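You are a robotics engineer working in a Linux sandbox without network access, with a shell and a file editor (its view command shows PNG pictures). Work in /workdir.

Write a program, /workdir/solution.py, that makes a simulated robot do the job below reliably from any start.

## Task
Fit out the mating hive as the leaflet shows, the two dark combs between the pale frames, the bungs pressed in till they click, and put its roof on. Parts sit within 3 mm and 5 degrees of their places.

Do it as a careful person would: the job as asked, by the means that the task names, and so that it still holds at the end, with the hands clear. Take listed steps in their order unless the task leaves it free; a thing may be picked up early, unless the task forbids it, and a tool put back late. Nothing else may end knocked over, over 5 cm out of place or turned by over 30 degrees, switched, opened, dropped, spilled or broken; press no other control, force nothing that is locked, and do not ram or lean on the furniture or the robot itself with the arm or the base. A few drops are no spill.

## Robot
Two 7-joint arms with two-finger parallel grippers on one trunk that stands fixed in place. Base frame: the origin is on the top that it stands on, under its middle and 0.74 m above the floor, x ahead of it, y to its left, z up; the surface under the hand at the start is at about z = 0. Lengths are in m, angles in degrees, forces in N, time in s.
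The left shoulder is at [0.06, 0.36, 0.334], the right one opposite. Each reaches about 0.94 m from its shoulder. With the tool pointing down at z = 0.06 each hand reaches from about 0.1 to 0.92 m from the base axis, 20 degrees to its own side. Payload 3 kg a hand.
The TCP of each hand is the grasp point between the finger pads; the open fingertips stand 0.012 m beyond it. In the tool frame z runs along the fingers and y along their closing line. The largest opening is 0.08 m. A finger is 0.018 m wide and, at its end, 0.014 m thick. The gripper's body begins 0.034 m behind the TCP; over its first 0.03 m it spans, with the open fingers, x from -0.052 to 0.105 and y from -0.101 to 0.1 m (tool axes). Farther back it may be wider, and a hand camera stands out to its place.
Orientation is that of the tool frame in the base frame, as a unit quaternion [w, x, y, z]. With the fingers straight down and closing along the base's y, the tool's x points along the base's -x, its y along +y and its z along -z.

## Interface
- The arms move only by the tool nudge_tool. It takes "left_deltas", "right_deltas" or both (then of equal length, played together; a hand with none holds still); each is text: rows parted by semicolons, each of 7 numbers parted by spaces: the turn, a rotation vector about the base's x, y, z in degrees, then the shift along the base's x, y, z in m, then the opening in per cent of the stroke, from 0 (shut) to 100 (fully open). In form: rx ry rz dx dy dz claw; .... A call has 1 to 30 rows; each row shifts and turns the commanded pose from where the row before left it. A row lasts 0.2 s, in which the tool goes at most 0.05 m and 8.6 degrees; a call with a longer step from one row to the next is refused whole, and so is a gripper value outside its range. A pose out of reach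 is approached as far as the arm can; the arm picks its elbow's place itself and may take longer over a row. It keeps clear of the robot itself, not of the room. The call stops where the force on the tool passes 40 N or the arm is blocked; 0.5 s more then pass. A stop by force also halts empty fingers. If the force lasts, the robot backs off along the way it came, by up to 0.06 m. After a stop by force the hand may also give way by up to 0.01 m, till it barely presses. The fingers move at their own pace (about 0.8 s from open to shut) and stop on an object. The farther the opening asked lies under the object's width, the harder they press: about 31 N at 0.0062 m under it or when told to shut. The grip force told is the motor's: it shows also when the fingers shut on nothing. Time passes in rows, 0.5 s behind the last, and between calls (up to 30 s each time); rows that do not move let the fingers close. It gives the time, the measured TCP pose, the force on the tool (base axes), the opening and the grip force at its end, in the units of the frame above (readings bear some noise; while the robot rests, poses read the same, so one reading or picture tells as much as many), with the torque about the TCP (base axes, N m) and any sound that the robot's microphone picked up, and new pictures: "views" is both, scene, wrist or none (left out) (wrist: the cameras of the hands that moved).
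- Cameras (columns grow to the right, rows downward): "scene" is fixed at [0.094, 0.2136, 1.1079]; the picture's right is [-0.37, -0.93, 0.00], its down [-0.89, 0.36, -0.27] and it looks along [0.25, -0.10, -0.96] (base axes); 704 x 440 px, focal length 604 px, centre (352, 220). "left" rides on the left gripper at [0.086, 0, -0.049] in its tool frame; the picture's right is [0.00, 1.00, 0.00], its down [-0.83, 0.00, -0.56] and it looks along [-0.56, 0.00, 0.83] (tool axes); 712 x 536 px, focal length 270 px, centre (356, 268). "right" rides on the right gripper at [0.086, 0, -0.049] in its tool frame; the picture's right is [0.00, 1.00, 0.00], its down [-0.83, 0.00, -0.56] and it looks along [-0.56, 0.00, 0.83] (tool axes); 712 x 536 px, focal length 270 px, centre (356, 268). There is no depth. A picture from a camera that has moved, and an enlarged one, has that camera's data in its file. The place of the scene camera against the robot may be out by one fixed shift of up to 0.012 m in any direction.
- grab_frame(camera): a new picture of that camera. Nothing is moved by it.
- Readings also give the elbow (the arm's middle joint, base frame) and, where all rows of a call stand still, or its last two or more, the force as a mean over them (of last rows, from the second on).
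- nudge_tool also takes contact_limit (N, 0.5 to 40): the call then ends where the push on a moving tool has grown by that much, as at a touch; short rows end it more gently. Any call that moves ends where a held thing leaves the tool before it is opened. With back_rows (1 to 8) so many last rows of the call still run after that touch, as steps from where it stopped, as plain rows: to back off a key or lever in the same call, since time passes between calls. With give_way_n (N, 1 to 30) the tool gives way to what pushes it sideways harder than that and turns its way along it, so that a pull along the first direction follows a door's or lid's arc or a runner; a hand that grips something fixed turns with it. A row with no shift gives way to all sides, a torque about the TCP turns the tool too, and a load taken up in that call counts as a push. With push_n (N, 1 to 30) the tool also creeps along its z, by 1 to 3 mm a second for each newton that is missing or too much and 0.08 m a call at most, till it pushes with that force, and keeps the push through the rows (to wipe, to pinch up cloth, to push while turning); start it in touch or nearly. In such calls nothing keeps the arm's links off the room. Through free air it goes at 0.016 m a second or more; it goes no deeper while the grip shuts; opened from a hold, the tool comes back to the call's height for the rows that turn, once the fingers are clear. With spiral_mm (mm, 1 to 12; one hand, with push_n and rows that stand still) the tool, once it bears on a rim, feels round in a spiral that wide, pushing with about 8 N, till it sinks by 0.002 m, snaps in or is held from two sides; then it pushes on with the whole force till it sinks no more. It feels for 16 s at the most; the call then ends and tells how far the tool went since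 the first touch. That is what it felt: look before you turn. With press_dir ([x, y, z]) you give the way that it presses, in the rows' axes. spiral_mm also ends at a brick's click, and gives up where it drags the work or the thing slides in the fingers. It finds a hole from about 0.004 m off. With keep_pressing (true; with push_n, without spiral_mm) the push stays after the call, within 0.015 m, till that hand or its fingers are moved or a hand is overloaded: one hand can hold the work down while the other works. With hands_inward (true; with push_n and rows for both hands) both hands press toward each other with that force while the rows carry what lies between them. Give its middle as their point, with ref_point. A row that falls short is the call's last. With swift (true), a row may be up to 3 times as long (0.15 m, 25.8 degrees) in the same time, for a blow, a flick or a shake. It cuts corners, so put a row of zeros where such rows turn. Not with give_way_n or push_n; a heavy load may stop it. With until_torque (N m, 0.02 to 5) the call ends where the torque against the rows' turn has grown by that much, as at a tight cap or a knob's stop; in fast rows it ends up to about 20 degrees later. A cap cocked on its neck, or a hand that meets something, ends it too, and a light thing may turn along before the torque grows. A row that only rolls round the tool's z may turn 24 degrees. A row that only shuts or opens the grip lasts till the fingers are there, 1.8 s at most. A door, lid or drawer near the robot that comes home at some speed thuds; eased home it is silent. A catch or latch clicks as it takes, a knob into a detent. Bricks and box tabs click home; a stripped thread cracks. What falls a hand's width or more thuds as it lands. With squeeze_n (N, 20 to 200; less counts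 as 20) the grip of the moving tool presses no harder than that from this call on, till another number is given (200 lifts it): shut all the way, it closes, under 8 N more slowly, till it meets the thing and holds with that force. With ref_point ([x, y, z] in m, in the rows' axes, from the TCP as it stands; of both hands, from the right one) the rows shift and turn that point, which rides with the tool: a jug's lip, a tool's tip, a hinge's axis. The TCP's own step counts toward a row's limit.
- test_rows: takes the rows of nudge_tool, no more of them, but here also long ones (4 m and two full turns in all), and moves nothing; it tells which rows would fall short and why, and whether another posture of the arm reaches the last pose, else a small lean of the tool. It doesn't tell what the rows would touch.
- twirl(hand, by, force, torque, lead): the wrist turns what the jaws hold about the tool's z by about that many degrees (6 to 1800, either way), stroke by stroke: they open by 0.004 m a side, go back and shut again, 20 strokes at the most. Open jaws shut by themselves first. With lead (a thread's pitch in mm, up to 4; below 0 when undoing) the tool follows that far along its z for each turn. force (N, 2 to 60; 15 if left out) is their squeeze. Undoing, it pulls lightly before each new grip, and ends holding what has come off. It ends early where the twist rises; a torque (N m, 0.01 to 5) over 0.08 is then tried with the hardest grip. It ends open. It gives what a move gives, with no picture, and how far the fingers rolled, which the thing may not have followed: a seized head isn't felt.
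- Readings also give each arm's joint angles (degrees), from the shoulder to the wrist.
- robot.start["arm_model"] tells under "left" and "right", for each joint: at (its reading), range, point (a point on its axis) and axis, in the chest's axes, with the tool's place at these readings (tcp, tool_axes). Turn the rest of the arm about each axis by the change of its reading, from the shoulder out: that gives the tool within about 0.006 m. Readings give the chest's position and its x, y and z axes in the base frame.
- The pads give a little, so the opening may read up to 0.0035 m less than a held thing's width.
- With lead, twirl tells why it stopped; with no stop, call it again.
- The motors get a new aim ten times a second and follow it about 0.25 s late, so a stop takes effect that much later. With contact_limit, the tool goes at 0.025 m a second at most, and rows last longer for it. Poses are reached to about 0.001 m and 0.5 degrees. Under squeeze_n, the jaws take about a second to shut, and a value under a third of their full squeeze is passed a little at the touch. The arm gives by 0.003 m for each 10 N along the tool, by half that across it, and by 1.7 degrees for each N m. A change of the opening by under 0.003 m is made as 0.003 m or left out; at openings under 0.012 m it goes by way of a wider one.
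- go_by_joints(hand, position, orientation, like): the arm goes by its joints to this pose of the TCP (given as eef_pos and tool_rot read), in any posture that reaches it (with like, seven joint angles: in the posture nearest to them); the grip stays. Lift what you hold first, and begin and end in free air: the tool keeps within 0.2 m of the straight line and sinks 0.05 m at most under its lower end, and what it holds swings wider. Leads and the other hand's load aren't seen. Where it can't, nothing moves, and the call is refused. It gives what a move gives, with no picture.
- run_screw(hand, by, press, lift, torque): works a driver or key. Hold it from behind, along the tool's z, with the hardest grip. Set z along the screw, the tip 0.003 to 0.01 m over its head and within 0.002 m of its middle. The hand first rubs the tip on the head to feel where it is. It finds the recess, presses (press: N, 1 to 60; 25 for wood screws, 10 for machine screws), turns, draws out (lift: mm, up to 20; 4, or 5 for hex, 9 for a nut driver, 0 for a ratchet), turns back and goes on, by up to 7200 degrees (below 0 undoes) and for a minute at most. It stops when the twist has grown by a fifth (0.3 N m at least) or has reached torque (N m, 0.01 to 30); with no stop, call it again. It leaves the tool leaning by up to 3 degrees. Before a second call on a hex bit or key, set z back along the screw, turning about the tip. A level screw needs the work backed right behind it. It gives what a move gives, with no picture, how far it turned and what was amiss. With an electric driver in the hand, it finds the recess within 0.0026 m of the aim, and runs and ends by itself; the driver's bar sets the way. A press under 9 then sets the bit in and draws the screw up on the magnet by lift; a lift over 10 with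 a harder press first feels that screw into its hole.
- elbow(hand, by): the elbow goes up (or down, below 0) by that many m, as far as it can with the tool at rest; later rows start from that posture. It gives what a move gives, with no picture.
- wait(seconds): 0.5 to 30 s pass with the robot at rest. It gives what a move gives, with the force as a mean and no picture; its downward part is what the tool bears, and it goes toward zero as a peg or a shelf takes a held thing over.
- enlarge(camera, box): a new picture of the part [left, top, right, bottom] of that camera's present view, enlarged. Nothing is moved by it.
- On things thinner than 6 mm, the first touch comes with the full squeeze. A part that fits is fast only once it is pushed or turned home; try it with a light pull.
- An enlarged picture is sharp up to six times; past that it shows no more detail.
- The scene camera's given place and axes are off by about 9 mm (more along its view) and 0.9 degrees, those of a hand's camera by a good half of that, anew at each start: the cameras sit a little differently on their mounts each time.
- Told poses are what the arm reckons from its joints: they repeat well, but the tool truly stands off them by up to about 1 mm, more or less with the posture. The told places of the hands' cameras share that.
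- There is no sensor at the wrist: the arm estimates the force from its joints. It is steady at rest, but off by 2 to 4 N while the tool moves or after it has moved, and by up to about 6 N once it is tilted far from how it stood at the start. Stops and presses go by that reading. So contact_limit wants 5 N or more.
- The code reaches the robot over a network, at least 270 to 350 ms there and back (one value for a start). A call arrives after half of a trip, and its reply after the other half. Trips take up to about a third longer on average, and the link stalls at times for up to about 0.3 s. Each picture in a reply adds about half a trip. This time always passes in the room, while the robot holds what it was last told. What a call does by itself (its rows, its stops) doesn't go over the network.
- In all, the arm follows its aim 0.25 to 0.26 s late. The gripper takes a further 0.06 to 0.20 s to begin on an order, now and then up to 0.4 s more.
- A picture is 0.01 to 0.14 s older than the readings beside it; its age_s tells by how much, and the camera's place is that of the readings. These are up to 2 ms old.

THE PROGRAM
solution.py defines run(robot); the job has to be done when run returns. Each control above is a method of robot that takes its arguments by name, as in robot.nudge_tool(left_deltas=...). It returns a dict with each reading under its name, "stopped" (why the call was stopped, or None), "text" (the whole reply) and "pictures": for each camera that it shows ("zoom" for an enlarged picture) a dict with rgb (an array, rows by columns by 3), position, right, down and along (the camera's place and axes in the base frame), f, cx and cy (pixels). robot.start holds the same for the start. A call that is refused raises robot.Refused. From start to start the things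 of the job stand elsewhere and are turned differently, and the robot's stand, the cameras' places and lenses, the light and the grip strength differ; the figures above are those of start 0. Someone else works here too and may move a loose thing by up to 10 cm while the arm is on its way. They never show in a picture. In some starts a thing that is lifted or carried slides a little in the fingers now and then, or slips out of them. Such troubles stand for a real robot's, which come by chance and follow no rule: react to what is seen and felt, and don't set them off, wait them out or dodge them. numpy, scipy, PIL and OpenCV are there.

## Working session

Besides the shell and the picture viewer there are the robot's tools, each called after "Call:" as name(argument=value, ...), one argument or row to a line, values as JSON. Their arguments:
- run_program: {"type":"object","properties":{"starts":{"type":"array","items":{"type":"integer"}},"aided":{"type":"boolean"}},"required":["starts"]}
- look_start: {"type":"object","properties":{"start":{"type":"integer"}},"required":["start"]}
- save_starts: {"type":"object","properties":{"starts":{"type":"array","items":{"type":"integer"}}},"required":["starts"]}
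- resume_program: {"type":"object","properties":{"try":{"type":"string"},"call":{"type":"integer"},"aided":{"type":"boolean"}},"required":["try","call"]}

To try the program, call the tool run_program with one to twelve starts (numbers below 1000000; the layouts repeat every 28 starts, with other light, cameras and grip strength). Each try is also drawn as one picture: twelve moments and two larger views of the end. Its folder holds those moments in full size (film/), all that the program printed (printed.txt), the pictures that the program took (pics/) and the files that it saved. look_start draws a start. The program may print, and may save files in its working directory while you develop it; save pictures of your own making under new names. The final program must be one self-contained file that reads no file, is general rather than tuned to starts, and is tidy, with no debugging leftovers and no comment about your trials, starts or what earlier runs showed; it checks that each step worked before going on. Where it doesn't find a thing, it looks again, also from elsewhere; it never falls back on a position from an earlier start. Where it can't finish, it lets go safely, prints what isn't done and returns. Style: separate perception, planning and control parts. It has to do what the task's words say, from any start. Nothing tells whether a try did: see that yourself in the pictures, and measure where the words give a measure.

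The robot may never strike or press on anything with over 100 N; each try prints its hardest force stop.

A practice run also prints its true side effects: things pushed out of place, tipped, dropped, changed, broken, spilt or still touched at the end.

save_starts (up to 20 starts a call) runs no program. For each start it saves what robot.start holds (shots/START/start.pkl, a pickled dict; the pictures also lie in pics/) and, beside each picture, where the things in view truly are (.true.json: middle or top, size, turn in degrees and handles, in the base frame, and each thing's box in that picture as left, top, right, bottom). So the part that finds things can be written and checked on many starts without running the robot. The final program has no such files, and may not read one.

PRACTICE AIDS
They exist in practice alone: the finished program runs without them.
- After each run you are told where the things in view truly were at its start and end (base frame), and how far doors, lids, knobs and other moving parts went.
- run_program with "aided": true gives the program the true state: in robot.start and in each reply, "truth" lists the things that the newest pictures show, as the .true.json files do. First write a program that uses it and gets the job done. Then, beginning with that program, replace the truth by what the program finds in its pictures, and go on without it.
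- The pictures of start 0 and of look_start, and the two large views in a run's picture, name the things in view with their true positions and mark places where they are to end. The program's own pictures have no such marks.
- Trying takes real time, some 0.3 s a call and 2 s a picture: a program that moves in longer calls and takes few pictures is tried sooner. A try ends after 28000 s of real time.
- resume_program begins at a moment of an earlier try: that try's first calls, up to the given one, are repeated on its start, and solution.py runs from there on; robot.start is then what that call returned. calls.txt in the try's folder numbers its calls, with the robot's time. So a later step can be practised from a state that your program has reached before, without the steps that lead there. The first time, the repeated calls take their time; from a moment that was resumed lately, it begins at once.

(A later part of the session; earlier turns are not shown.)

```bash
cd /workdir; cat src/h_job.py
```

```text
class Job:
    """Carries out the leaflet's steps and checks each of them."""

    # Where to aim (mm from the measured seat) after each time that a part has caught on an edge.
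    OFFSETS = ((0, 0), (0, 0.8), (0, -0.8), (1, 0), (-1, 0), (0, 1.6), (0, -1.6), (2, 0), (-2, 0), (0, 0))
    TOLERANCE = 4.5 * MM  # a part that hasn't sunk into its seat stands off by more than this

    def __init__(self, robot):
        self.link, self.scene = Link(robot), Scene()
        self.hands = [Hand(self.link, name) for name in HANDS]
        self.planner, self.watch = Planner(self.scene, self.hands), Watch(self.scene)
        self.attempts = []  # hands and contacts of the strokes begun in the present move

    # ----- getting about

    def travel(self, hand, posture, tool=None):
        if tool is not None or np.abs(hand.joints - posture).max() > 5:
            *vias, last = self.planner.route(hand, posture)
            for via in vias:
                hand.go(via)
            hand.go(last, tool)

    def make_way(self, hand, rest=None):
        """Send the other arm to its rest."""
        other = self.planner.other(hand)
        rest = self.planner.rest(other) if rest is None else rest
        try:
            self.travel(other, rest)
        except Trouble:
            self.travel(hand, self.planner.rest(hand))
            self.travel(other, rest)

    def approach(self, hand, stroke):
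        self.attempts.append((hand, stroke.contact))
        self.make_way(hand, stroke.rest)
        self.travel(hand, stroke.path[-1], stroke.entry)
        hand.stroke = stroke

    def withdraw(self, hand, legs=None):
        """Leave the present stroke, or its first legs, the way the tool came; gently at first."""
        stroke, hand.stroke, gentle = hand.stroke, None, 0.03
        try:
            for start, end in list(zip(stroke.way, stroke.way[1:]))[:legs] if stroke else ():
                direction = unit((end - start)[:3, 3])
                length = direction @ (end - hand.aim)[:3, 3]
                for stretch, step in ((min(length, gentle), 0.008), (length - gentle, 0.03)):
                    if stretch > MM:
                        hand.move(shift(*stretch * direction) @ hand.aim, step)
                gentle = 0.0 if length > MM else gentle
        except Slip:
            hand.stroke = stroke
            raise

    # ----- looking

    def look(self, hand):
        return hand.look(self.planner.other(hand))

    def look_at(self, hand, target, yaws=range(0, 360, 45), pitches=(0,), distances=(0.45,)):
        """A list with a picture of a point, empty if the arm can't get there."""
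        try:
            self.travel(hand, *self.planner.viewpoint(hand, target, yaws, pitches, distances))
        except Trouble:
            return []
        return [self.look(hand)]

    def survey(self):
        """Find the hive, align both cameras on it, and find all other things."""
        views = []
        for x, y in ((0.34, 0.33), (0.45, 0.2), (0.4, 0.45)):
            for hand in self.hands:
                views += self.look_at(hand, (x, y * hand.side, 0), (0,), distances=(0.58,))
            self.watch.first_sight_of_hive(views[-2:])
            if self.scene.hive.pose is not None:
                break
        else:
            raise Trouble("the hive is nowhere to be seen")
        for hand in self.hands:
            views += self.align_camera(hand, [view for view in views if view.camera is hand.camera])
        for thing in self.missing():
            self.watch.find(thing, views)

    def align_camera(self, hand, earlier):
        """Look at the hive from round about, from more sides if need be, to align a camera. Returns the new views."""
        self.make_way(hand)
        hive, views = self.scene.hive, []
        middle = apply(hive.pose, [0, 0, 0.08])
        toward = heading(middle - hand.arm.shoulder)
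        for swings in ((-70, 0, 70), (-35, 35, 110)):
            for swing, pitches in zip(swings, ((15, 25, 5), (30, 40, 20), (20, 10, 30))):
                yaws = toward + swing * hand.side + np.array([0, -20, 20])
                views += self.look_at(hand, middle, yaws, pitches, (0.34, 0.42, 0.5))
            views += self.look_at(hand, middle + [0.22, 0.15 * hand.side, -0.08])
            pose = calibrate(hand.camera, earlier + views, hive.pose)
            if pose is not None:
                hive.pose = pose
                return views
        raise Trouble(f"the hive's edges are not clear enough to align the {hand.name} camera")

    def missing(self):
        return [thing for thing in self.scene.things
                if thing.pose is None and thing not in [hand.load for hand in self.hands]]

    def onlookers(self, point):
        """The hands, first the one that is better placed to look at a point."""
        return sorted(self.hands,
                      key=lambda hand: abs(np.linalg.norm(hand.arm.shoulder - point) - 0.5) + bool(hand.load))

    def look_round(self, point):
        """Pictures of a place on the table from above and from the sides."""
        target, views = np.r_[point[:2], 0.05], []
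        for hand in self.onlookers(target):
            if len(views) < 3:
                self.make_way(hand)
                views += self.look_at(hand, target, pitches=(0, 10), distances=(0.42, 0.5))
                for yaw in heading(target - hand.arm.shoulder) + np.array([0, -110, 110]):
                    views += self.look_at(hand, target, yaw + np.array([0, -25, 25]), (22, 32), (0.33, 0.4))
        return views

    def look_for_missing(self):
        """Look where things went missing, and then at the table from more places, until every thing is found."""
        views = []
        for thing in self.missing():
            if thing.lost_at is not None:
                views = self.look_round(thing.lost_at)
                if views:
                    self.watch.find(thing, views, thing.lost_at)
                    self.watch.notice_changes(views, [thing])
        for x, y in ((0.15, 0.2), (0.15, -0.2), (-0.05, 0.35), (-0.05, -0.35), (0.2, 0.45), (0.2, -0.45), (0.25, 0)):
            if not self.missing():
                return
            target = shift(x, y)[:3, 3] + self.scene.centre
            hand = self.onlookers(target)[0]
            self.make_way(hand)
            views += self.look_at(hand, target, pitches=(0, 15), distances=(0.45, 0.55))
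            for thing in self.missing() if views else ():
                self.watch.find(thing, views)

    def close_in(self, hand, thing, stroke):
        """Bring the tool near to its place on a thing, watching for changes. Returns the way that is left."""
        planned, back = thing.pose, shift_between(*stroke.way[:2])
        for near in (False, True):
            if near:
                hand.move(back @ thing.pose @ inverse(planned) @ stroke.contact)
            view = self.look(hand)
            seen = self.watch.follow(thing, view)
            others = [] if near else self.watch.notice_changes([view], [thing])
            if others or not seen or not close(planned, thing.pose, 0.008, 6):
                raise Trouble(f"the {(others or [thing])[0].name} is not where it was")
        contact = thing.pose @ inverse(planned) @ stroke.contact
        return blend(back @ contact, contact, 0.25), contact

    def measure_load(self, hand, view):
        pose = self.watch.free_pose(hand.load.shape, [hand.load_pose], view, hand.tool, Watch.HELD)
        if pose is None:
            raise Trouble(f"the {hand.load.name} can't be made out in the {hand.name} hand")
        hand.grasp = replace(hand.grasp, tool=inverse(pose) @ hand.tool)

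    # ----- moving things

    def take(self, thing, plan):
        hand = plan.hand
        hand.set_opening(plan.grasp.opening)
        self.approach(hand, plan.pick)
        near, contact = self.close_in(hand, thing, plan.pick)
        if hand.feel([hand.trimmed(near), hand.trimmed(contact)]):
            if gap(hand.tool, contact)[0] > 3 * MM:
                raise Trouble(f"the {hand.name} hand met something on the way to the {thing.name}")
            hand.move(raised(hand.tool, 0.5 * MM))
        hand.grip(thing, replace(plan.grasp, tool=inverse(thing.pose) @ hand.tool))
        hand.stroke = self.planner.way_off(hand)
        self.withdraw(hand)

    def meet(self, giver, meeting):
        self.travel(giver, meeting.arrive.rest, meeting.leave.contact)
        self.measure_load(giver, self.look(giver))
        self.travel(meeting.hand, meeting.arrive.path[-1], meeting.arrive.entry)

    def hand_over(self, plan):
        giver, taker, meeting = plan.hand, plan.fitter, plan.meeting
        thing = giver.load
        taker.set_opening(meeting.grasp.opening)
        try:
            self.meet(giver, meeting)
        except OutOfReach:
            self.make_way(giver)
            self.meet(giver, meeting)
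        taker.stroke, pose = meeting.arrive, giver.load_pose
        for standoff in (0.06, 0.03):
            taker.move(pose @ meeting.grasp.tool @ shift(z=-standoff))
            pose = self.watch.offered_pose(thing, pose, self.look(taker))
            if pose is None:
                raise Trouble(f"the {taker.name} hand can't make out the {thing.name}")
            if gap(pose, giver.load_pose)[1] > 90:
                giver.origin = None if giver.origin is None else giver.origin @ inverse(giver.load_pose) @ pose
                giver.grasp = replace(giver.grasp, tool=inverse(pose) @ giver.tool)
                raise Trouble(f"the {thing.name} is the other way round")
        contact = taker.trimmed(pose @ meeting.grasp.tool)
        if taker.feel([contact @ shift(z=-0.025), contact]):
            raise Trouble(f"the {taker.name} hand met something on the way to the {thing.name}")
        taker.grip(thing, replace(meeting.grasp, tool=inverse(pose) @ taker.tool))
        giver.stroke, taker.stroke = meeting.leave, None
        giver.let_go()
        self.withdraw(giver)

    def set_down(self, plan):
        """Lower the held thing until it stands, and let it go."""
        hand, thing = plan.hand, plan.hand.load
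        self.approach(hand, plan.place)
        force = 6.0
        try:
            self.measure_load(hand, self.look(hand))
        except Trouble:
            force = 12.0  # it may have swung in the fingers, and the table is to swing it back
        goal = plan.target @ hand.grasp.tool
        hand.move(shift_between(*plan.place.way) @ goal)
        if not hand.feel([raised(goal, 0.006)], force, 0.01):
            hand.feel([raised(goal, -3 * MM)], step=MM)
        self.scene.set_pose(thing, hand.load_pose)
        hand.let_go()
        self.withdraw(hand)
        self.watch.follow(thing, self.look(hand))

    def slide(self, thing, plan):
        """Land the fingertips softly on a thing and draw it along; in stages if it leans and so may sink."""
        hand = plan.hand
        hand.set_opening(max(plan.opening, 0.06))
        self.approach(hand, plan.stroke)
        _, contact = self.close_in(hand, thing, plan.stroke)
        hand.set_opening(plan.opening)
        if hand.feel([hand.trimmed(raised(contact, 6 * MM))]):
            raise Trouble(f"the {hand.name} hand met something on the way to the {thing.name}")
        start, way = hand.aim, line(hand.aim, plan.motion @ hand.aim, 0.004)
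        stage = 4 if self.scene.leans(thing) else len(way)
        for first in range(0, len(way), stage):
            depth = 0.012 if stage == len(way) else 0.04
            if not hand.rub(way[first:first + stage], depth, (3.5 if thing.shape is ROOF else 2.5) * MM):
                self.planner.failures += self.attempts[-1:]
                break
        moved = hand.aim @ inverse(start)
        self.scene.set_pose(thing, raised(moved, -moved[2, 3]) @ thing.pose)
        hand.move(raised(hand.aim, 0.02), step=0.008)
        hand.move(raised(hand.aim, 0.05))
        self.withdraw(hand)
        hand.set_opening(Hand.STROKE)
        self.watch.follow(thing, self.look(hand))

    # ----- fitting

    def seat_in_view(self, part, seat, view, screens):
        """Where a view shows a seat that was planned for; a bung's is in the crown board."""
        base = self.scene.crown if part.shape is BUNG else self.scene.hive
        pose = self.watch.steady_pose(base, view, screens)
        if pose is None:
            self.watch.notice_changes([view])
            raise Trouble(f"the {base.name} isn't seen where it was")
        hive = pose @ inverse(base.seat) if part.shape is BUNG else pose
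        return min(self.scene.seats(part, hive), key=lambda option: gap(option, seat)[1])

    def preview_seat(self, part, plan):
        """Measure a seat with the empty hand, for a part that will hide it."""
        plan.fitter.set_opening(Hand.STROKE)
        self.approach(plan.fitter, plan.place)
        plan.fitter.stroke = None
        return self.seat_in_view(part, plan.target, self.look(plan.fitter), Boxes.of([]))

    def line_up(self, hand, seat, measured):
        """The aim that puts the held part on its seat, from a new picture."""
        part, view = hand.load, self.look(hand)
        self.measure_load(hand, view)
        if measured is None:
            measured = self.seat_in_view(part, seat, view, part.shape.bulk.at(hand.load_pose))
        return hand.trimmed(measured @ hand.grasp.tool)

    def insert(self, hand, stroke, seat, measured):
        """Lower the held part onto its seat, lining it up before each narrow place and after each snag.

        Returns how far over its seat it has stopped.
        """
        part, stops = hand.load, [stop * MM for stop in hand.load.stops]
        self.approach(hand, stroke)
        goal = self.line_up(hand, seat, measured)
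        for waypoint in stroke.way[:1:-1]:
            hand.move(shift_between(stroke.way[1], waypoint) @ raised(goal, stops[0]))
        hand.move(raised(hand.aim, stops[0] - (hand.aim - goal)[2, 3]), step=0.015)
        height, snags, offset = stops[0], list(self.OFFSETS), np.eye(4)
        while snags:
            goal, drop = offset @ self.line_up(hand, seat, measured), release_height(part, hand.grasp)
            onward = max([stop for stop in stops if stop < height] + [drop or -2 * MM])
            first = max(height - 0.022, onward)
            try:
                touched = (hand.feel([raised(goal, height), raised(goal, first)], 8.0, 0.002)
                           or first > onward and hand.feel([raised(goal, onward)], 8.0))
            except OutOfReach:
                if (hand.tool - goal)[2, 3] > drop + 0.015:
                    raise
                return (hand.tool - goal)[2, 3]
            left = (hand.tool - goal)[2, 3]
            if left < drop + part.slack * MM and (touched or onward not in stops):
                return left
            height = onward
            if touched or onward not in stops:
                height = min(stop for stop in stops + [max(left + 0.006, stops[0])] if stop > left)
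                offset = shift(*seat[:3, :2] @ snags.pop(0) * MM)
            hand.move(raised(hand.aim, height - (hand.aim - goal)[2, 3]), step=0.008)
        raise Trouble(f"the {part.name} doesn't go in")

    def press_home(self, hand, height, clicks):
        """Feel round for the hole if the bung stands on its rim, and push, harder each time, until it clicks."""
        if height > 3.5 * MM:
            hand.spiral(5 * MM, 12.0)
        for force in (24.0, 30.0, 37.0):
            if self.link.clicks == clicks:
                hand.feel([raised(hand.tool, -(5 + 0.35 * force) * MM)], force, 1.5 * MM)
        if self.link.clicks == clicks:
            raise Trouble(f"the {hand.load.name} doesn't click")
        hand.load.clicked = True

    def shake_down(self, hand, seat):
        """Nudge a frame to and fro between the opened fingers, in case it has landed beside its notches."""
        ways = [shift(*seat[:3, 1] * across * MM) @ hand.aim for across in (-1.5, 1.5, -2.3, 2.3, 0)]
        hand.play([pose for pose in ways for _ in range(2)])

    def sits_right(self, hand, part, seat, measured):
        """Measure a part that has been let go, and compare that with its seat."""
        view = self.look(hand)
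        seat = self.seat_in_view(part, seat, view, Boxes.of([])) if part.shape is not ROOF else measured
        pose = self.watch.free_pose(part.shape, [part.pose, seat], view, upright_frame(part.shape, part.pose),
                                    [(1.5, 1.5, 1.5, 1, 1, 1), *Watch.LOOSE], [part])
        if pose is None:
            return None
        part.pose = pose
        return self.sits_at(part, seat)

    def sits_at(self, part, seat):
        middle = shift(*part.shape.middle)
        return close(part.pose @ middle, seat @ middle, self.TOLERANCE, 5 if part.shape is not BUNG else 180)

    def has_landed_right(self, part):
        """Whether a part is in its seat already, or in its twin's, which then becomes its own."""
        if part.pose is None or part.shape is BUNG and not part.clicked:
            return False
        for twin in self.scene.twins(part):
            if any(self.sits_at(part, seat) for seat in self.scene.seats(twin)):
                part.seat, twin.seat = twin.seat, part.seat
                return True
        return False

    def fit(self, part, plan):
        measured = self.preview_seat(part, plan) if part.shape in (CROWN, ROOF) else None
        if plan.pick:
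            self.take(part, plan)
        if plan.meeting:
            self.hand_over(plan)
        hand, clicks = plan.fitter, self.link.clicks
        height = self.insert(hand, plan.place, plan.target, measured)
        if part.shape is BUNG:
            self.press_home(hand, height, clicks)
        drop = release_height(part, hand.grasp)
        part.pose = raised(hand.load_pose, -drop)
        hand.let_go(2.5 * MM)
        if drop:
            self.shake_down(hand, plan.target)
        self.withdraw(hand, legs=2)
        hand.set_opening(Hand.STROKE)
        verdict = part.clicked or self.sits_right(hand, part, plan.target, measured)
        if not verdict:
            self.travel(hand, *self.planner.viewpoint(hand, part.middle, range(0, 360, 45), (0, 15), (0.28, 0.35)))
            verdict = self.sits_right(hand, part, plan.target, measured)
        if not verdict:
            self.scene.set_pose(part, None if verdict is None else part.pose)
            raise Trouble(f"the {part.name} doesn't sit right")
        self.scene.count_fitted(part)

    # ----- the job

    def put_back(self, hand):
        self.set_down(self.planner.putting_back(hand))

    def advance(self, part, keep_hold):
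        """Make the next move toward fitting a part."""
        for hand in self.hands:
            hand.check_load()
            self.withdraw(hand)
        for hand in self.hands:
            if hand.load and (hand.load is not part or part.shape in (CROWN, ROOF) or not keep_hold):
                self.put_back(hand)
        self.look_for_missing()
        if part in self.missing():
            raise DeadEnd(f"the {part.name} isn't found")
        if self.has_landed_right(part):
            return self.scene.count_fitted(part)
        thing, plan = self.planner.next_move(part)
        if isinstance(plan, Slide):
            self.slide(thing, plan)
        elif plan.final:
            self.fit(part, plan)
        else:
            self.take(thing, plan)
            self.set_down(plan)

    def do_step(self, part):
        """Fit one part, planning anew after each trouble and looking for the part anew after a dead end."""
        tries_in_hand, dead_ends, self.planner.failures = 0, 0, []
        for _ in range(14):
            if part in self.scene.fitted or dead_ends == 3:
                break
            tries_in_hand = tries_in_hand + 1 if any(hand.load for hand in self.hands) else 0
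            self.attempts = []
            try:
                self.advance(part, keep_hold=tries_in_hand <= 3)
            except DeadEnd as trouble:
                print(f"{part.name}: {trouble}")
                part.lose()
                tries_in_hand, dead_ends = 3, dead_ends + 1
            except Trouble as trouble:
                print(f"{part.name}: {trouble}")
                self.planner.failures += self.attempts[-1:] * (4 if isinstance(trouble, OutOfReach) else 1)
        if part not in self.scene.fitted:
            raise Trouble(f"the {part.name} could not be fitted")

    def stand_clear(self):
        """Empty both hands and take them to their rests."""
        for action, hand in itertools.product((self.withdraw, self.put_back, self.make_way), self.hands):
            try:
                if action != self.put_back or hand.load:
                    action(hand)
            except Trouble as trouble:
                print(f"{hand.name} hand: {trouble}")

    def run(self):
        try:
            self.survey()
            for part in self.scene.parts:
                self.do_step(part)
        except Exception as trouble:  # whatever it is, the hands are to end empty and clear
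            print(f"Stopped: {trouble!r}")
        if self.scene.centre is not None:
            self.stand_clear()
        undone = [part.name for part in self.scene.parts if part not in self.scene.fitted]
        print(f"Not done: {', '.join(undone)}." if undone else "The hive is fitted out.")


def run(robot):
    Job(robot).run()
```

```bash
cd /workdir; cat src/g_control.py
```

```text
# =====================================================================================
# Control
# =====================================================================================

class Link:
    """The robot's interface and its latest reply."""

    def __init__(self, robot):
        self.robot, self.reply = robot, robot.start
        self.clicks = 0

    def call(self, control, **arguments):
        try:
            reply = getattr(self.robot, control)(**arguments)
        except self.robot.Refused as refusal:
            raise OutOfReach(f"{control} was refused: {refusal}") from None
        self.clicks += any(sound in str(reply.get("heard")) for sound in ("click", "snap"))
        self.reply = {**self.reply, **reply}
        return self.reply


class Hand:
    """One arm with its gripper and camera."""

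    STROKE = 0.08

    def __init__(self, link, name):
        self.link, self.name = link, name
        self.arm = Arm(link.reply["arm_model"][name], np.array(link.reply["chest position"]))
        self.side = np.sign(self.arm.shoulder[1])
        self.camera, self.mount = Camera(), inverse(self.tool) @ camera_pose(link.reply["pictures"][name])
        self.aim, self.opening = self.tool, self.STROKE
        self.load = self.grasp = self.origin = None  # what it holds, how, and where that lay
        self.stroke = None  # the straight way that the tool is on

    def _reading(self, name):
        return np.array(self.link.reply[f"{self.name}_{name}"])

    @property
    def tool(self):
        pose = shift(*self._reading("eef_pos"))
        pose[:3, :3] = Rotation.from_quat(np.roll(self._reading("tool_rot"), -1)).as_matrix()
        return pose

    @property
    def joints(self):
        return self._reading("joint angles")

    @property
    def width(self):
        return float(self._reading("grip_width"))

    @property
    def force(self):
        return self._reading("force")

    @property
    def body(self):
        """The hand and what it holds, in the tool frame."""
        held = [self.load.shape.boxes.at(inverse(self.grasp.tool))] if self.load else []
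        return Boxes.join([hand_boxes(self.width)] + held)

    @property
    def load_pose(self):
        return self.tool @ inverse(self.grasp.tool)

    @property
    def holds_on(self):
        return self.width > MM and abs(self.width - self.grasp.hold.width * MM + MM) < 4 * MM

    def go(self, posture, tool=None):
        """Go to a posture by the joints; in two halves if the robot finds no way for the whole."""
        try:
            self._go(posture, tool)
        except OutOfReach:
            self._go((self.joints + posture) / 2)
            self._go(posture, tool)

    def _go(self, posture, tool=None):
        tool = self.arm.tool(posture) if tool is None else tool
        reply = self.link.call("go_by_joints", hand=self.name, position=tool[:3, 3].tolist(), like=posture.tolist(),
                               orientation=np.roll(Rotation.from_matrix(tool[:3, :3]).as_quat(), 1).tolist())
        arrived = not reply["stopped"] and gap(tool, self.tool)[0] < 0.01
        self.aim = tool if arrived else self.tool
        self.check_load()
        if not arrived:
            raise Trouble(f"the {self.name} arm didn't arrive: {reply['stopped']}")

    def play(self, poses, **options):
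        """Move through poses, one a row. Returns why it stopped early, or None."""
        for first in range(0, len(poses), 30):
            way = [self.aim] + poses[first:first + 30]
            rows = [(*rotation_between(a, b), *(b - a)[:3, 3], 100 * self.opening / self.STROKE)
                    for a, b in zip(way, way[1:])]
            text = "; ".join(" ".join(f"{value:.6f}" for value in row) for row in rows)
            reply = self.link.call("nudge_tool", **{f"{self.name}_deltas": text}, views="none", **options)
            self.aim = way[-1]
            if reply["stopped"] or "out of reach" in reply["text"]:
                fine = [pose for a, b in zip(way, way[1:]) for pose in line(a, b, step=0.25 * MM)]
                self.aim = min(fine, key=lambda pose: np.linalg.norm((pose - self.tool)[:3, 3]))
            self.check_load()
            if reply["stopped"] and "blocked" not in reply["stopped"]:
                return reply["stopped"]
            if reply["stopped"] or "out of reach" in reply["text"]:
                raise OutOfReach(f"the {self.name} hand can't reach its aim")
        return None

    def move(self, pose, step=0.03):
        """Move straight through free air."""
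        reason = self.play(line(self.aim, pose, step, angle=6.0))
        if reason:
            raise Trouble(f"the {self.name} hand was stopped: {reason}")
        if gap(self.aim, self.tool)[0] > 1.5 * MM:
            self.aim = self.tool

    def feel(self, poses, force=6.0, step=0.004):
        """Move slowly through poses. Returns whether a touch ended the move."""
        way = [self.aim] + poses
        reason = self.play([pose for a, b in zip(way, way[1:]) for pose in line(a, b, step, 2.0)], contact_limit=force)
        return reason is not None

    def rub(self, poses, depth, press):
        """Feel down by up to a depth, press on a little, and go through poses at that height. Returns if it did."""
        if not self.feel([raised(self.aim, -depth)], 5.0, 0.7 * MM):
            return False
        pressed = raised(self.aim, -press)
        way = line(self.aim, pressed, 0.6 * MM) + [raised(pose, (pressed - pose)[2, 3]) for pose in poses]
        return not self.play(way + [raised(way[-1], press + MM)], contact_limit=22.0)

    def spiral(self, width, force):
        """Press down and feel round until the load sinks into a hole."""
        self.play([self.aim], push_n=force, spiral_mm=width / MM, press_dir=[0, 0, -1])
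        self.aim = self.tool

    def trimmed(self, pose):
        """The aim that brings the tool to a pose, given how far it now lags its aim."""
        aim = pose.copy()
        aim[:3, :3] = self.aim[:3, :3] @ self.tool[:3, :3].T @ pose[:3, :3]
        return shift(*(self.aim - self.tool)[:3, 3]) @ aim

    def set_opening(self, opening):
        self.opening = float(np.clip(opening, 0.0, self.STROKE))
        self.play([self.aim])

    def grip(self, thing, grasp):
        self.set_opening(0.0)
        self.grasp = grasp
        if not self.holds_on or self.width > (grasp.hold.width + 1.8) * MM:
            self.set_opening(grasp.opening)
            raise Trouble(f"the {self.name} hand missed the {thing.name}")
        self.load, self.origin, thing.pose = thing, thing.pose, None

    def let_go(self, spare=None):
        self.load = None
        self.set_opening(self.grasp.opening if spare is None else self.grasp.hold.width * MM + spare)

    def check_load(self):
        if self.load and not self.holds_on:
            thing = self.load
            thing.lost_at = apply(self.load_pose, thing.shape.middle)
            self.let_go()
            raise Slip(f"the {thing.name} slipped out of the {self.name} hand")

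    def look(self, other):
        """A picture by this hand's camera."""
        picture = self.link.call("grab_frame", camera=self.name)["pictures"][self.name]
        return View(picture, self.camera, self._screens(other))

    def _screens(self, other):
        """The parts of the robot that can be in this camera's way."""
        own = Boxes.join([finger_boxes(self.width).grown(MM), Boxes.of([(-33, 26, -105, 105, -125, -34)])])
        centres = np.vstack([self.arm.spheres(self.joints)[Arm.TRUNK], other.arm.spheres(other.joints)])
        radii = np.r_[Arm.RADII[Arm.TRUNK], Arm.RADII]
        links = Boxes(centres, np.tile(np.eye(3), (len(radii), 1, 1)), np.outer(radii, np.ones(3)))
        return Boxes.join([own.at(self.tool), links, hand_boxes(other.width).at(other.tool), Scene.POST, Scene.FEET])
```

```bash
cd /workdir; sed -n 1,360p src/f_planner.py
```

```text
@dataclass
class Grasp:
    hold: Hold
    tool: np.ndarray  # the tool's pose in the thing's frame
    cost: float

    @property
    def opening(self):
        return (self.hold.width + self.hold.spare) * MM


@dataclass
class Stroke:
    """A way of the tool, in straight legs, between a thing and free air."""
    way: list  # the tool's poses from the contact to the entry
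    path: np.ndarray  # the postures along it
    rest: np.ndarray  # the other arm's posture meanwhile
    cost: float
    toll: float  # the share of the cost that is for carrying a load to the entry

    @property
    def contact(self):
        return self.way[0]

    @property
    def entry(self):
        return self.way[-1]


@dataclass
class Meeting:
    """The other hand takes a thing over."""
    hand: object
    grasp: Grasp
    arrive: Stroke = None
    leave: Stroke = None


@dataclass
class Slide:
    """One hand presses on a thing and moves it over the table."""
    hand: object
    stroke: Stroke
    cost: float
    opening: float
    motion: np.ndarray = None  # from the thing's pose to where it is to be


@dataclass
class Transfer:
    """One hand takes a thing and sets it down at a target."""
    hand: object
    grasp: Grasp
    cost: float
    final: bool = True  # whether the target is the part's seat
    pick: Stroke = None  # None if the hand has it already
    meeting: Meeting = None
    place: Stroke = None
    target: np.ndarray = None

    @property
    def fitter(self):
        """The hand that sets the thing down."""
        return self.meeting.hand if self.meeting else self.hand

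    @property
    def difficulty(self):
        return self.cost - self.place.toll

    @property
    def outset(self):
        """The posture in which the first hand sets out with the thing, if that is known."""
        return self.pick.path[-1] if self.pick else self.hand.joints if self.hand.load else None


def tool_down(position, yaw, tilt=0.0):
    """The fingers down; a tilt above 0 lifts the camera's side."""
    return shift(*position) @ turn("z", yaw) @ turn("y", 180 + tilt)


def tool_for_view(mount, target, yaw, pitch, distance):
    """The tool pose that aims its camera at a point, pitched from straight down toward the yaw."""
    tool = tool_down((0, 0, 0), yaw, np.degrees(np.arccos(mount[2, 2])) - pitch)
    return shift(*(target - apply(tool @ mount, [0, 0, distance]))) @ tool


def fingertip_reach(tilt):
    """How far the lowest corner of tilted fingers lies under the TCP."""
    return (12 * np.cos(np.radians(tilt)) + 9 * np.sin(np.radians(abs(tilt)))) * MM


def grasps(holds, pose, ground=Scene.TABLE):
    """The ways to pinch a thing from above, where the closing line isn't too steep, as deep as the ground allows."""
    for hold in holds:
        closing, point = pose[:3, :3] @ hold.axis, apply(pose, np.array(hold.point) * MM)
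        down = unit(closing[2] * closing - Z)
        fingers = Boxes.join([finger_boxes((hold.width + hold.spare) * MM), finger_boxes(hold.width * MM)])
        for flip, tilt in itertools.product(hold.flips, hold.tilts) if abs(closing[2]) < 0.75 else ():
            tool = shift(*point - fingertip_reach(tilt) * down) @ from_axes(flip * closing, down) @ turn("y", tilt)
            lack = 0.7 * MM - fingers.at(shift(*hold.depth * MM * down) @ tool).clearance(ground, 0.7 * MM)
            depth = hold.depth * MM - lack / -down[2]
            if depth > MM:
                yield Grasp(hold, inverse(pose) @ shift(*depth * down) @ tool,
                            hold.cost + (tilt / 22) ** 2 + (tilt < 0) * 0.3)


def landing(thing, pad, attitude, opening):
    """The tool's pose once its lowest fingertips have come down on a thing over a point of it, or None."""
    fingers = finger_boxes(opening)
    tips = fingers.at(attitude).corners()
    tool = shift(*apply(thing.pose, pad) - tips[tips[:, 2] < tips[:, 2].min() + MM].mean(0) + 0.1 * Z) @ attitude
    for _ in range(12):
        room = fingers.at(tool).clearance(thing.boxes)
        tool = raised(tool, -room)
        if room < 0.2 * MM:
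            return tool if PALM.at(tool).clearance(thing.boxes) > 6 * MM else None
    return None


def blindness(thing, grasp, hand):
    """A cost for holding the excluder so that the camera sees only its upper edge, and so no turn in the fingers."""
    return 3.0 * (thing.shape is EXCLUDER and abs((grasp.tool @ hand.mount)[0, 3]) < thing.shape.extent[1][0] + 7 * MM)


def release_height(part, grasp):
    """How far over its seat the fingers have to let a part go."""
    tips = finger_boxes(grasp.opening).at(part.seat @ grasp.tool).corners()[:, 2].min()
    return max(part.finger_floor * MM - tips, 0.0)


def sphere_gap(boxes, centres, radii):
    distances = boxes.distance(centres.reshape(-1, 3)).reshape(centres.shape[:-1])
    return (distances - radii).min()


def carrying_cost(arm, pits, start, ends):
    """The lengths of the tool's ways from a posture straight to others, weighted where they are high or over a pit."""
    places = arm.tool(np.linspace(start, ends, 13))[..., :3, 3]
    middles, steps = (places[1:] + places[:-1]) / 2, np.linalg.norm(np.diff(places, axis=0), axis=2)
    over = pits.distance(middles.reshape(-1, 3)).reshape(steps.shape) < 0
    return (steps * (3 + 12 * over + 30 * np.maximum(middles[..., 2] - 0.3, 0))).sum(0)


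def shortest_path(lengths_from, passable):
    """The shortest chain of nodes from node 0 to node 1, or None."""
    queue, settled = [(0.0, [0])], set()
    while queue:
        length, path = heapq.heappop(queue)
        here = path[-1]
        if here in settled or here and not passable(path[-2], here):
            continue
        if here == 1:
            return path
        settled.add(here)
        for onward, more in enumerate(lengths_from(here)):
            heapq.heappush(queue, (length + more, path + [onward]))
    return None


class Planner:
    """Finds postures, ways and grasps that keep clear of the things and of the robot itself."""

    CARRY_HEIGHT = 0.27
    EASY = 7.0  # the difficulty of a transfer up to which no detour is sought
    LEANS = (((0, 0), (25, 0)), ((-25, 0), (45, 0), (0, 25), (0, -25), (30, 30), (30, -30)))  # tilts and rolls

    def __init__(self, scene, hands):
        self.scene, self.hands = scene, hands
        self.random = np.random.default_rng(0)
        self.failures = []  # hands and contacts of the strokes that went wrong in the present step
        self.endings = {}  # for a part, the ways to seat it after a hand-over

    def other(self, hand):
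        return next(other for other in self.hands if other is not hand)

    # ----- clearance

    def gaps(self, hand, postures, body, obstacles, rest, meeting=False):
        """The least gap of an arm to the things, and that of it and its hand to the robot."""
        other = self.other(hand)
        mine, theirs = hand.arm.spheres(postures), other.arm.spheres(rest)
        my_hand = body.along(hand.arm.tool(postures))
        their_hand = (PALM if meeting else other.body).at(other.arm.tool(rest))
        radii, limb, trunk = Arm.RADII, Arm.LIMB, Arm.TRUNK
        between = np.linalg.norm(mine[:, :, None] - theirs, axis=3) - radii[:, None] - radii
        own = min(sphere_gap(body, apply(inverse(tool), centres[trunk]), radii[trunk])
                  for tool, centres in zip(hand.arm.tool(postures), mine))
        return np.array([sphere_gap(obstacles, mine[:, limb], radii[limb]),
                         min(sphere_gap(their_hand, mine[:, limb], radii[limb]), between.min(), own,
                             sphere_gap(my_hand, theirs, radii), my_hand.clearance(their_hand))])

    def stroke(self, hand, way, opening, obstacles, toll=None, partner=None):
        """The easiest postures for a way of the tool, given from the contact back to the entry, or None.

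        A toll gives further costs for the postures at the entry. Where the hands meet, partner is the other's posture.
        """
        poses = way[:1] + [pose for a, b in zip(way, way[1:]) for pose in line(a, b, step=0.025)]
        fingers = finger_boxes(opening).along(poses).clearance(obstacles)
        palm = PALM.along(poses).clearance(obstacles)
        first = hand.arm.easy_postures(way[0]) if fingers > 0 and palm > 2 * MM else []
        if not len(first):
            return None
        paths = hand.arm.follow(first, poses)
        strains = hand.arm.strain(paths).max(1) + np.maximum(np.ptp(paths, axis=1).max(1) - 40, 0) / 15
        tolls = toll(paths[:, -1]) if toll else 0 * strains
        tightness = 3 * np.exp(-palm / 0.005) + np.exp(-fingers / 0.002)
        tightness += 1.5 * sum(who is hand and close(failed, way[0], 0.04, 20) for who, failed in self.failures)
        meeting = partner is not None
        rests = [partner] if meeting else (self.rest(self.other(hand)), self.rest(self.other(hand), way[0]))
        best = None
        for index in sorted(np.nonzero(strains < Arm.STRAIN_LIMIT)[0], key=lambda i: strains[i] + tolls[i]):
            for penalty, rest in enumerate(rests):
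                cost = strains[index] + tolls[index] + tightness + penalty
                if best is None or cost + 0.4 < best.cost:
                    room = self.gaps(hand, paths[index], hand_boxes(opening), obstacles, rest, meeting)
                    cost += 4 * np.exp(-room.min() / 0.012)
                    if room.min() > 5 * MM and (best is None or cost < best.cost):
                        best = Stroke(way, paths[index], rest, cost, tolls[index])
        return best

    # ----- ways through free air

    def rest(self, hand, work=None):
        """A posture in which an idle arm is out of the way; with work, its shoulder turns its slim side there."""
        side, shoulder = hand.side, hand.arm.shoulder
        offset = [0.32, side * max(side * (self.scene.centre[1] - shoulder[1]) + 0.45, 0.0), 0.08]
        if work is None:
            return hand.arm.easy_postures(tool_down(shoulder + offset, heading(offset)))[0]
        inward = np.clip(-0.65 * side * heading(work[:3, 3] - shoulder), -10, 60)
        return np.array([inward, -20, -inward - max(abs(heading(offset)), 35), 115, 0, 80, 0])

    def posture(self, hand, tools):
        """The easiest clear posture for any of several tool poses, and that pose."""
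        obstacles, rest = self.scene.obstacles([hand.load]), self.other(hand).joints
        options = [(hand.arm.strain(joints) + np.abs(joints - hand.joints).max() / 150, joints, tool)
                   for tool in tools if hand.body.at(tool).clearance(obstacles) >= 0.025
                   for joints in hand.arm.easy_postures(tool, 3)]
        for _, joints, tool in sorted(options, key=lambda option: option[0]):
            if self.gaps(hand, joints[None], hand.body, obstacles, rest).min() > 0.025:
                return joints, tool
        raise Trouble(f"the {hand.name} arm has no clear posture there")

    def viewpoint(self, hand, target, yaws, pitches, distances):
        """The easiest posture and tool pose among some ways of looking at a point."""
        return self.posture(hand, [tool_for_view(hand.mount, np.array(target), *way)
                                   for way in itertools.product(yaws, pitches, distances)])

    def toll(self, hand, load, posture):
        """What it costs to carry a load between a posture, if that is known, and others."""
        return None if posture is None else partial(carrying_cost, hand.arm, self.scene.pits(load), posture)

    def leg_gaps(self, hand, start, end, obstacles):
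        """The least gaps to the things and to the robot on the straight way in joint space."""
        postures = np.linspace(start, end, 3 + int(np.abs(end - start).max() / 4))
        tools = hand.arm.tool(postures)
        places = tools[:, :3, 3]
        if (np.linalg.norm(places - np.linspace(places[0], places[-1], len(places)), axis=1).max() > 0.16
                or places[:, 2].min() < min(places[0, 2], places[-1, 2]) - 0.035):
            return -np.ones(2)
        room = hand.body.along(tools).clearance(obstacles)
        if room < -0.02:
            return -np.ones(2)
        return np.minimum(self.gaps(hand, postures, hand.body, obstacles, self.other(hand).joints), [room, 1])

    def vias(self, hand, ends):
        """Postures to pass through: first some near the ends and round the pits, then batches of random ones."""
        tools, corners, near = hand.arm.tool(ends), self.scene.pits(hand.load).grown(0.025).corners()[::2], []
        corners[:, 2] = tools[:, 2, 3].max()
        for end, tool in zip(ends, tools):
            offsets = [(0, 0, 0.04), (0, 0, 0.09), (0, 0, 0.18), (0.1, 0, 0.1), (-0.1, 0, 0.1), (0, 0.15, 0.02),
                       (0, -0.15, 0.02), (0, 0.15, 0.12), (0, -0.15, 0.12), (0.05, 0.1, 0.05), (0.05, -0.1, 0.05),
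                       *corners - tool[:3, 3]]
            poses = [shift(*by) @ tool for by in offsets] + [raised(blend(*tools, 0.5), rise) for rise in (0, 0.04)]
            near += [hand.arm.follow(end[None], line(tool, pose, step=0.05))[0, -1] for pose in poses]
        yield near + [ends.mean(0)] + ([] if self.scene.centre is None else [self.rest(hand)])
        for _ in range(3):
            shares = np.clip(self.random.uniform(-0.5, 1.5, (40, 1)), 0, 1)
            scatter = self.random.uniform(5, 25, (40, 1)) * self.random.standard_normal((40, 7))
            yield ends[0] + shares * (ends[1] - ends[0]) + scatter

    def route(self, hand, goal):
        """Postures by which an arm gets to a goal; a load stays low and goes round the pits where that pays."""
        obstacles, nodes = self.scene.obstacles([hand.load]), [np.array(hand.joints), goal]

        @lru_cache(None)
        def room(one, two):
            return self.leg_gaps(hand, nodes[one], nodes[two], obstacles)

        def passable(one, two):
            tightest = np.minimum(room(one, one), room(two, two))
            return (room(one, two) >= np.minimum(0.023, tightest - 0.2 * np.abs(tightest) - 0.5 * MM)).all()

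        def lengths_from(one):
            carrying = self.toll(hand, hand.load, nodes[one])(np.array(nodes)) if hand.load else 0
            return 30 + np.abs(nodes - nodes[one]).max(1) + 200 * carrying

        if room(1, 1).min() > MM:
            if not hand.load and passable(0, 1):
                return [goal]
            for vias in self.vias(hand, np.array(nodes)):
                nodes += [via for via in vias if hand.arm.strain(via) < 1.5 * Arm.STRAIN_LIMIT
                          and self.leg_gaps(hand, via, via, obstacles).min() > 0.015]
                path = shortest_path(lengths_from, passable)
                if path:
                    return [nodes[index] for index in path[1:]]
        raise OutOfReach(f"the {hand.name} arm has no clear way")

    # ----- taking and setting down

    def lifts(self, way, least_rise):
        """A way led on to the height for carrying or, with a penalty, less high: the robot may be in its own way."""
        rises = max(self.CARRY_HEIGHT - way[-1][2, 3], least_rise), least_rise
        return [(penalty, way + [raised(way[-1], rise)]) for penalty, rise in zip((0, 2), rises)]

    def ways_to_seat(self, part, grasp, seat):
        """Ways with penalties. A part that may sink comes in along the hive, lined up with it; the gate before it."""
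        drop, hive = release_height(part, grasp), self.scene.hive.pose
        way = [raised(seat @ grasp.tool, height) for height in (drop, part.stops[0] * MM)]
        runs = np.array([-1, 1]) * (HIVE.extent[1][1] + part.shape.extent[1][1] + 0.035) - part.seat[1, 3]
        legs = [(3 * (abs(run) - 0.08), (0, run, 0)) for run in runs] * part.may_sink
        if part.standoff:
            way.append(shift(*0.01 * Z - part.standoff * MM * hive[:3, 0]) @ way[-1])
            legs += [(penalty + 0.7, leg + 0.035 * Z) for penalty, leg in legs] + [(0.7, (-0.04, 0, 0.05))]
            above, level = self.lifts(way, 0.01)[:1], [(0, way)]
        else:
            above = level = self.lifts(way, max(HIVE_RIM + 20 - part.seat[2, 3] / MM - part.stops[0], 20) * MM)
        return ([(penalty + 2.5 * part.may_sink, way) for penalty, way in above]
                + [(penalty + extra, way + [shift(*hive[:3, :3] @ leg) @ way[-1]])
                   for penalty, way in level for extra, leg in legs])

    def easiest(self, hand, ways, opening, obstacles, toll=None):
        """The easiest stroke on any of some ways with penalties, or None."""
        best = None
        for penalty, way in sorted(ways, key=lambda entry: entry[0]):
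            stroke = None if best and best.cost < penalty + 3 else self.stroke(hand, way, opening, obstacles, toll)
            if stroke and (best is None or stroke.cost + penalty < best.cost):
                best = replace(stroke, cost=stroke.cost + penalty)
        return best

    def pick(self, hand, thing, grasp):
        """The stroke to a grasp: the fingers come from above or, under an overhang, along themselves."""
        contact, own = thing.pose @ grasp.tool, thing.shape.screens.at(thing.pose)
        shut, obstacles = finger_boxes((grasp.hold.width + 2) * MM).at(contact), self.scene.obstacles([thing])
        if shut.clearance(Boxes.join([own, obstacles])) < 0 or PALM.at(contact).clearance(thing.boxes) < 3 * MM:
            return None
        for back in (unit(Z - contact[2, 1] * contact[:3, 1]), -contact[:3, 2]):
            way = [contact, shift(*0.045 * back) @ contact]
            if hand_boxes(grasp.opening).along(line(*way, step=0.009)).clearance(own) > 0:
                return self.easiest(hand, self.lifts(way, 0.075), grasp.opening, obstacles)
        return None

    def way_off(self, hand):
        """The stroke that takes a new load away: the way back, or up or aslant if that would brush against a thing."""
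        way, obstacles = hand.stroke.way, self.scene.obstacles(table=False)
        rise, starts = (way[-1] - way[0])[2, 3], [raised(way[0], 0.02)]
        starts += [shift(*0.018 * turn("z", angle)[:3, 0]) @ starts[0] for angle in range(0, 360, 45)]

        def room(option):
            poses = [pose for a, b in zip(option, option[1:]) for pose in line(a, b, step=0.01)]
            return hand.body.along(poses[:9]).clearance(obstacles, 0.014) + 3 * MM * (option is way)
```

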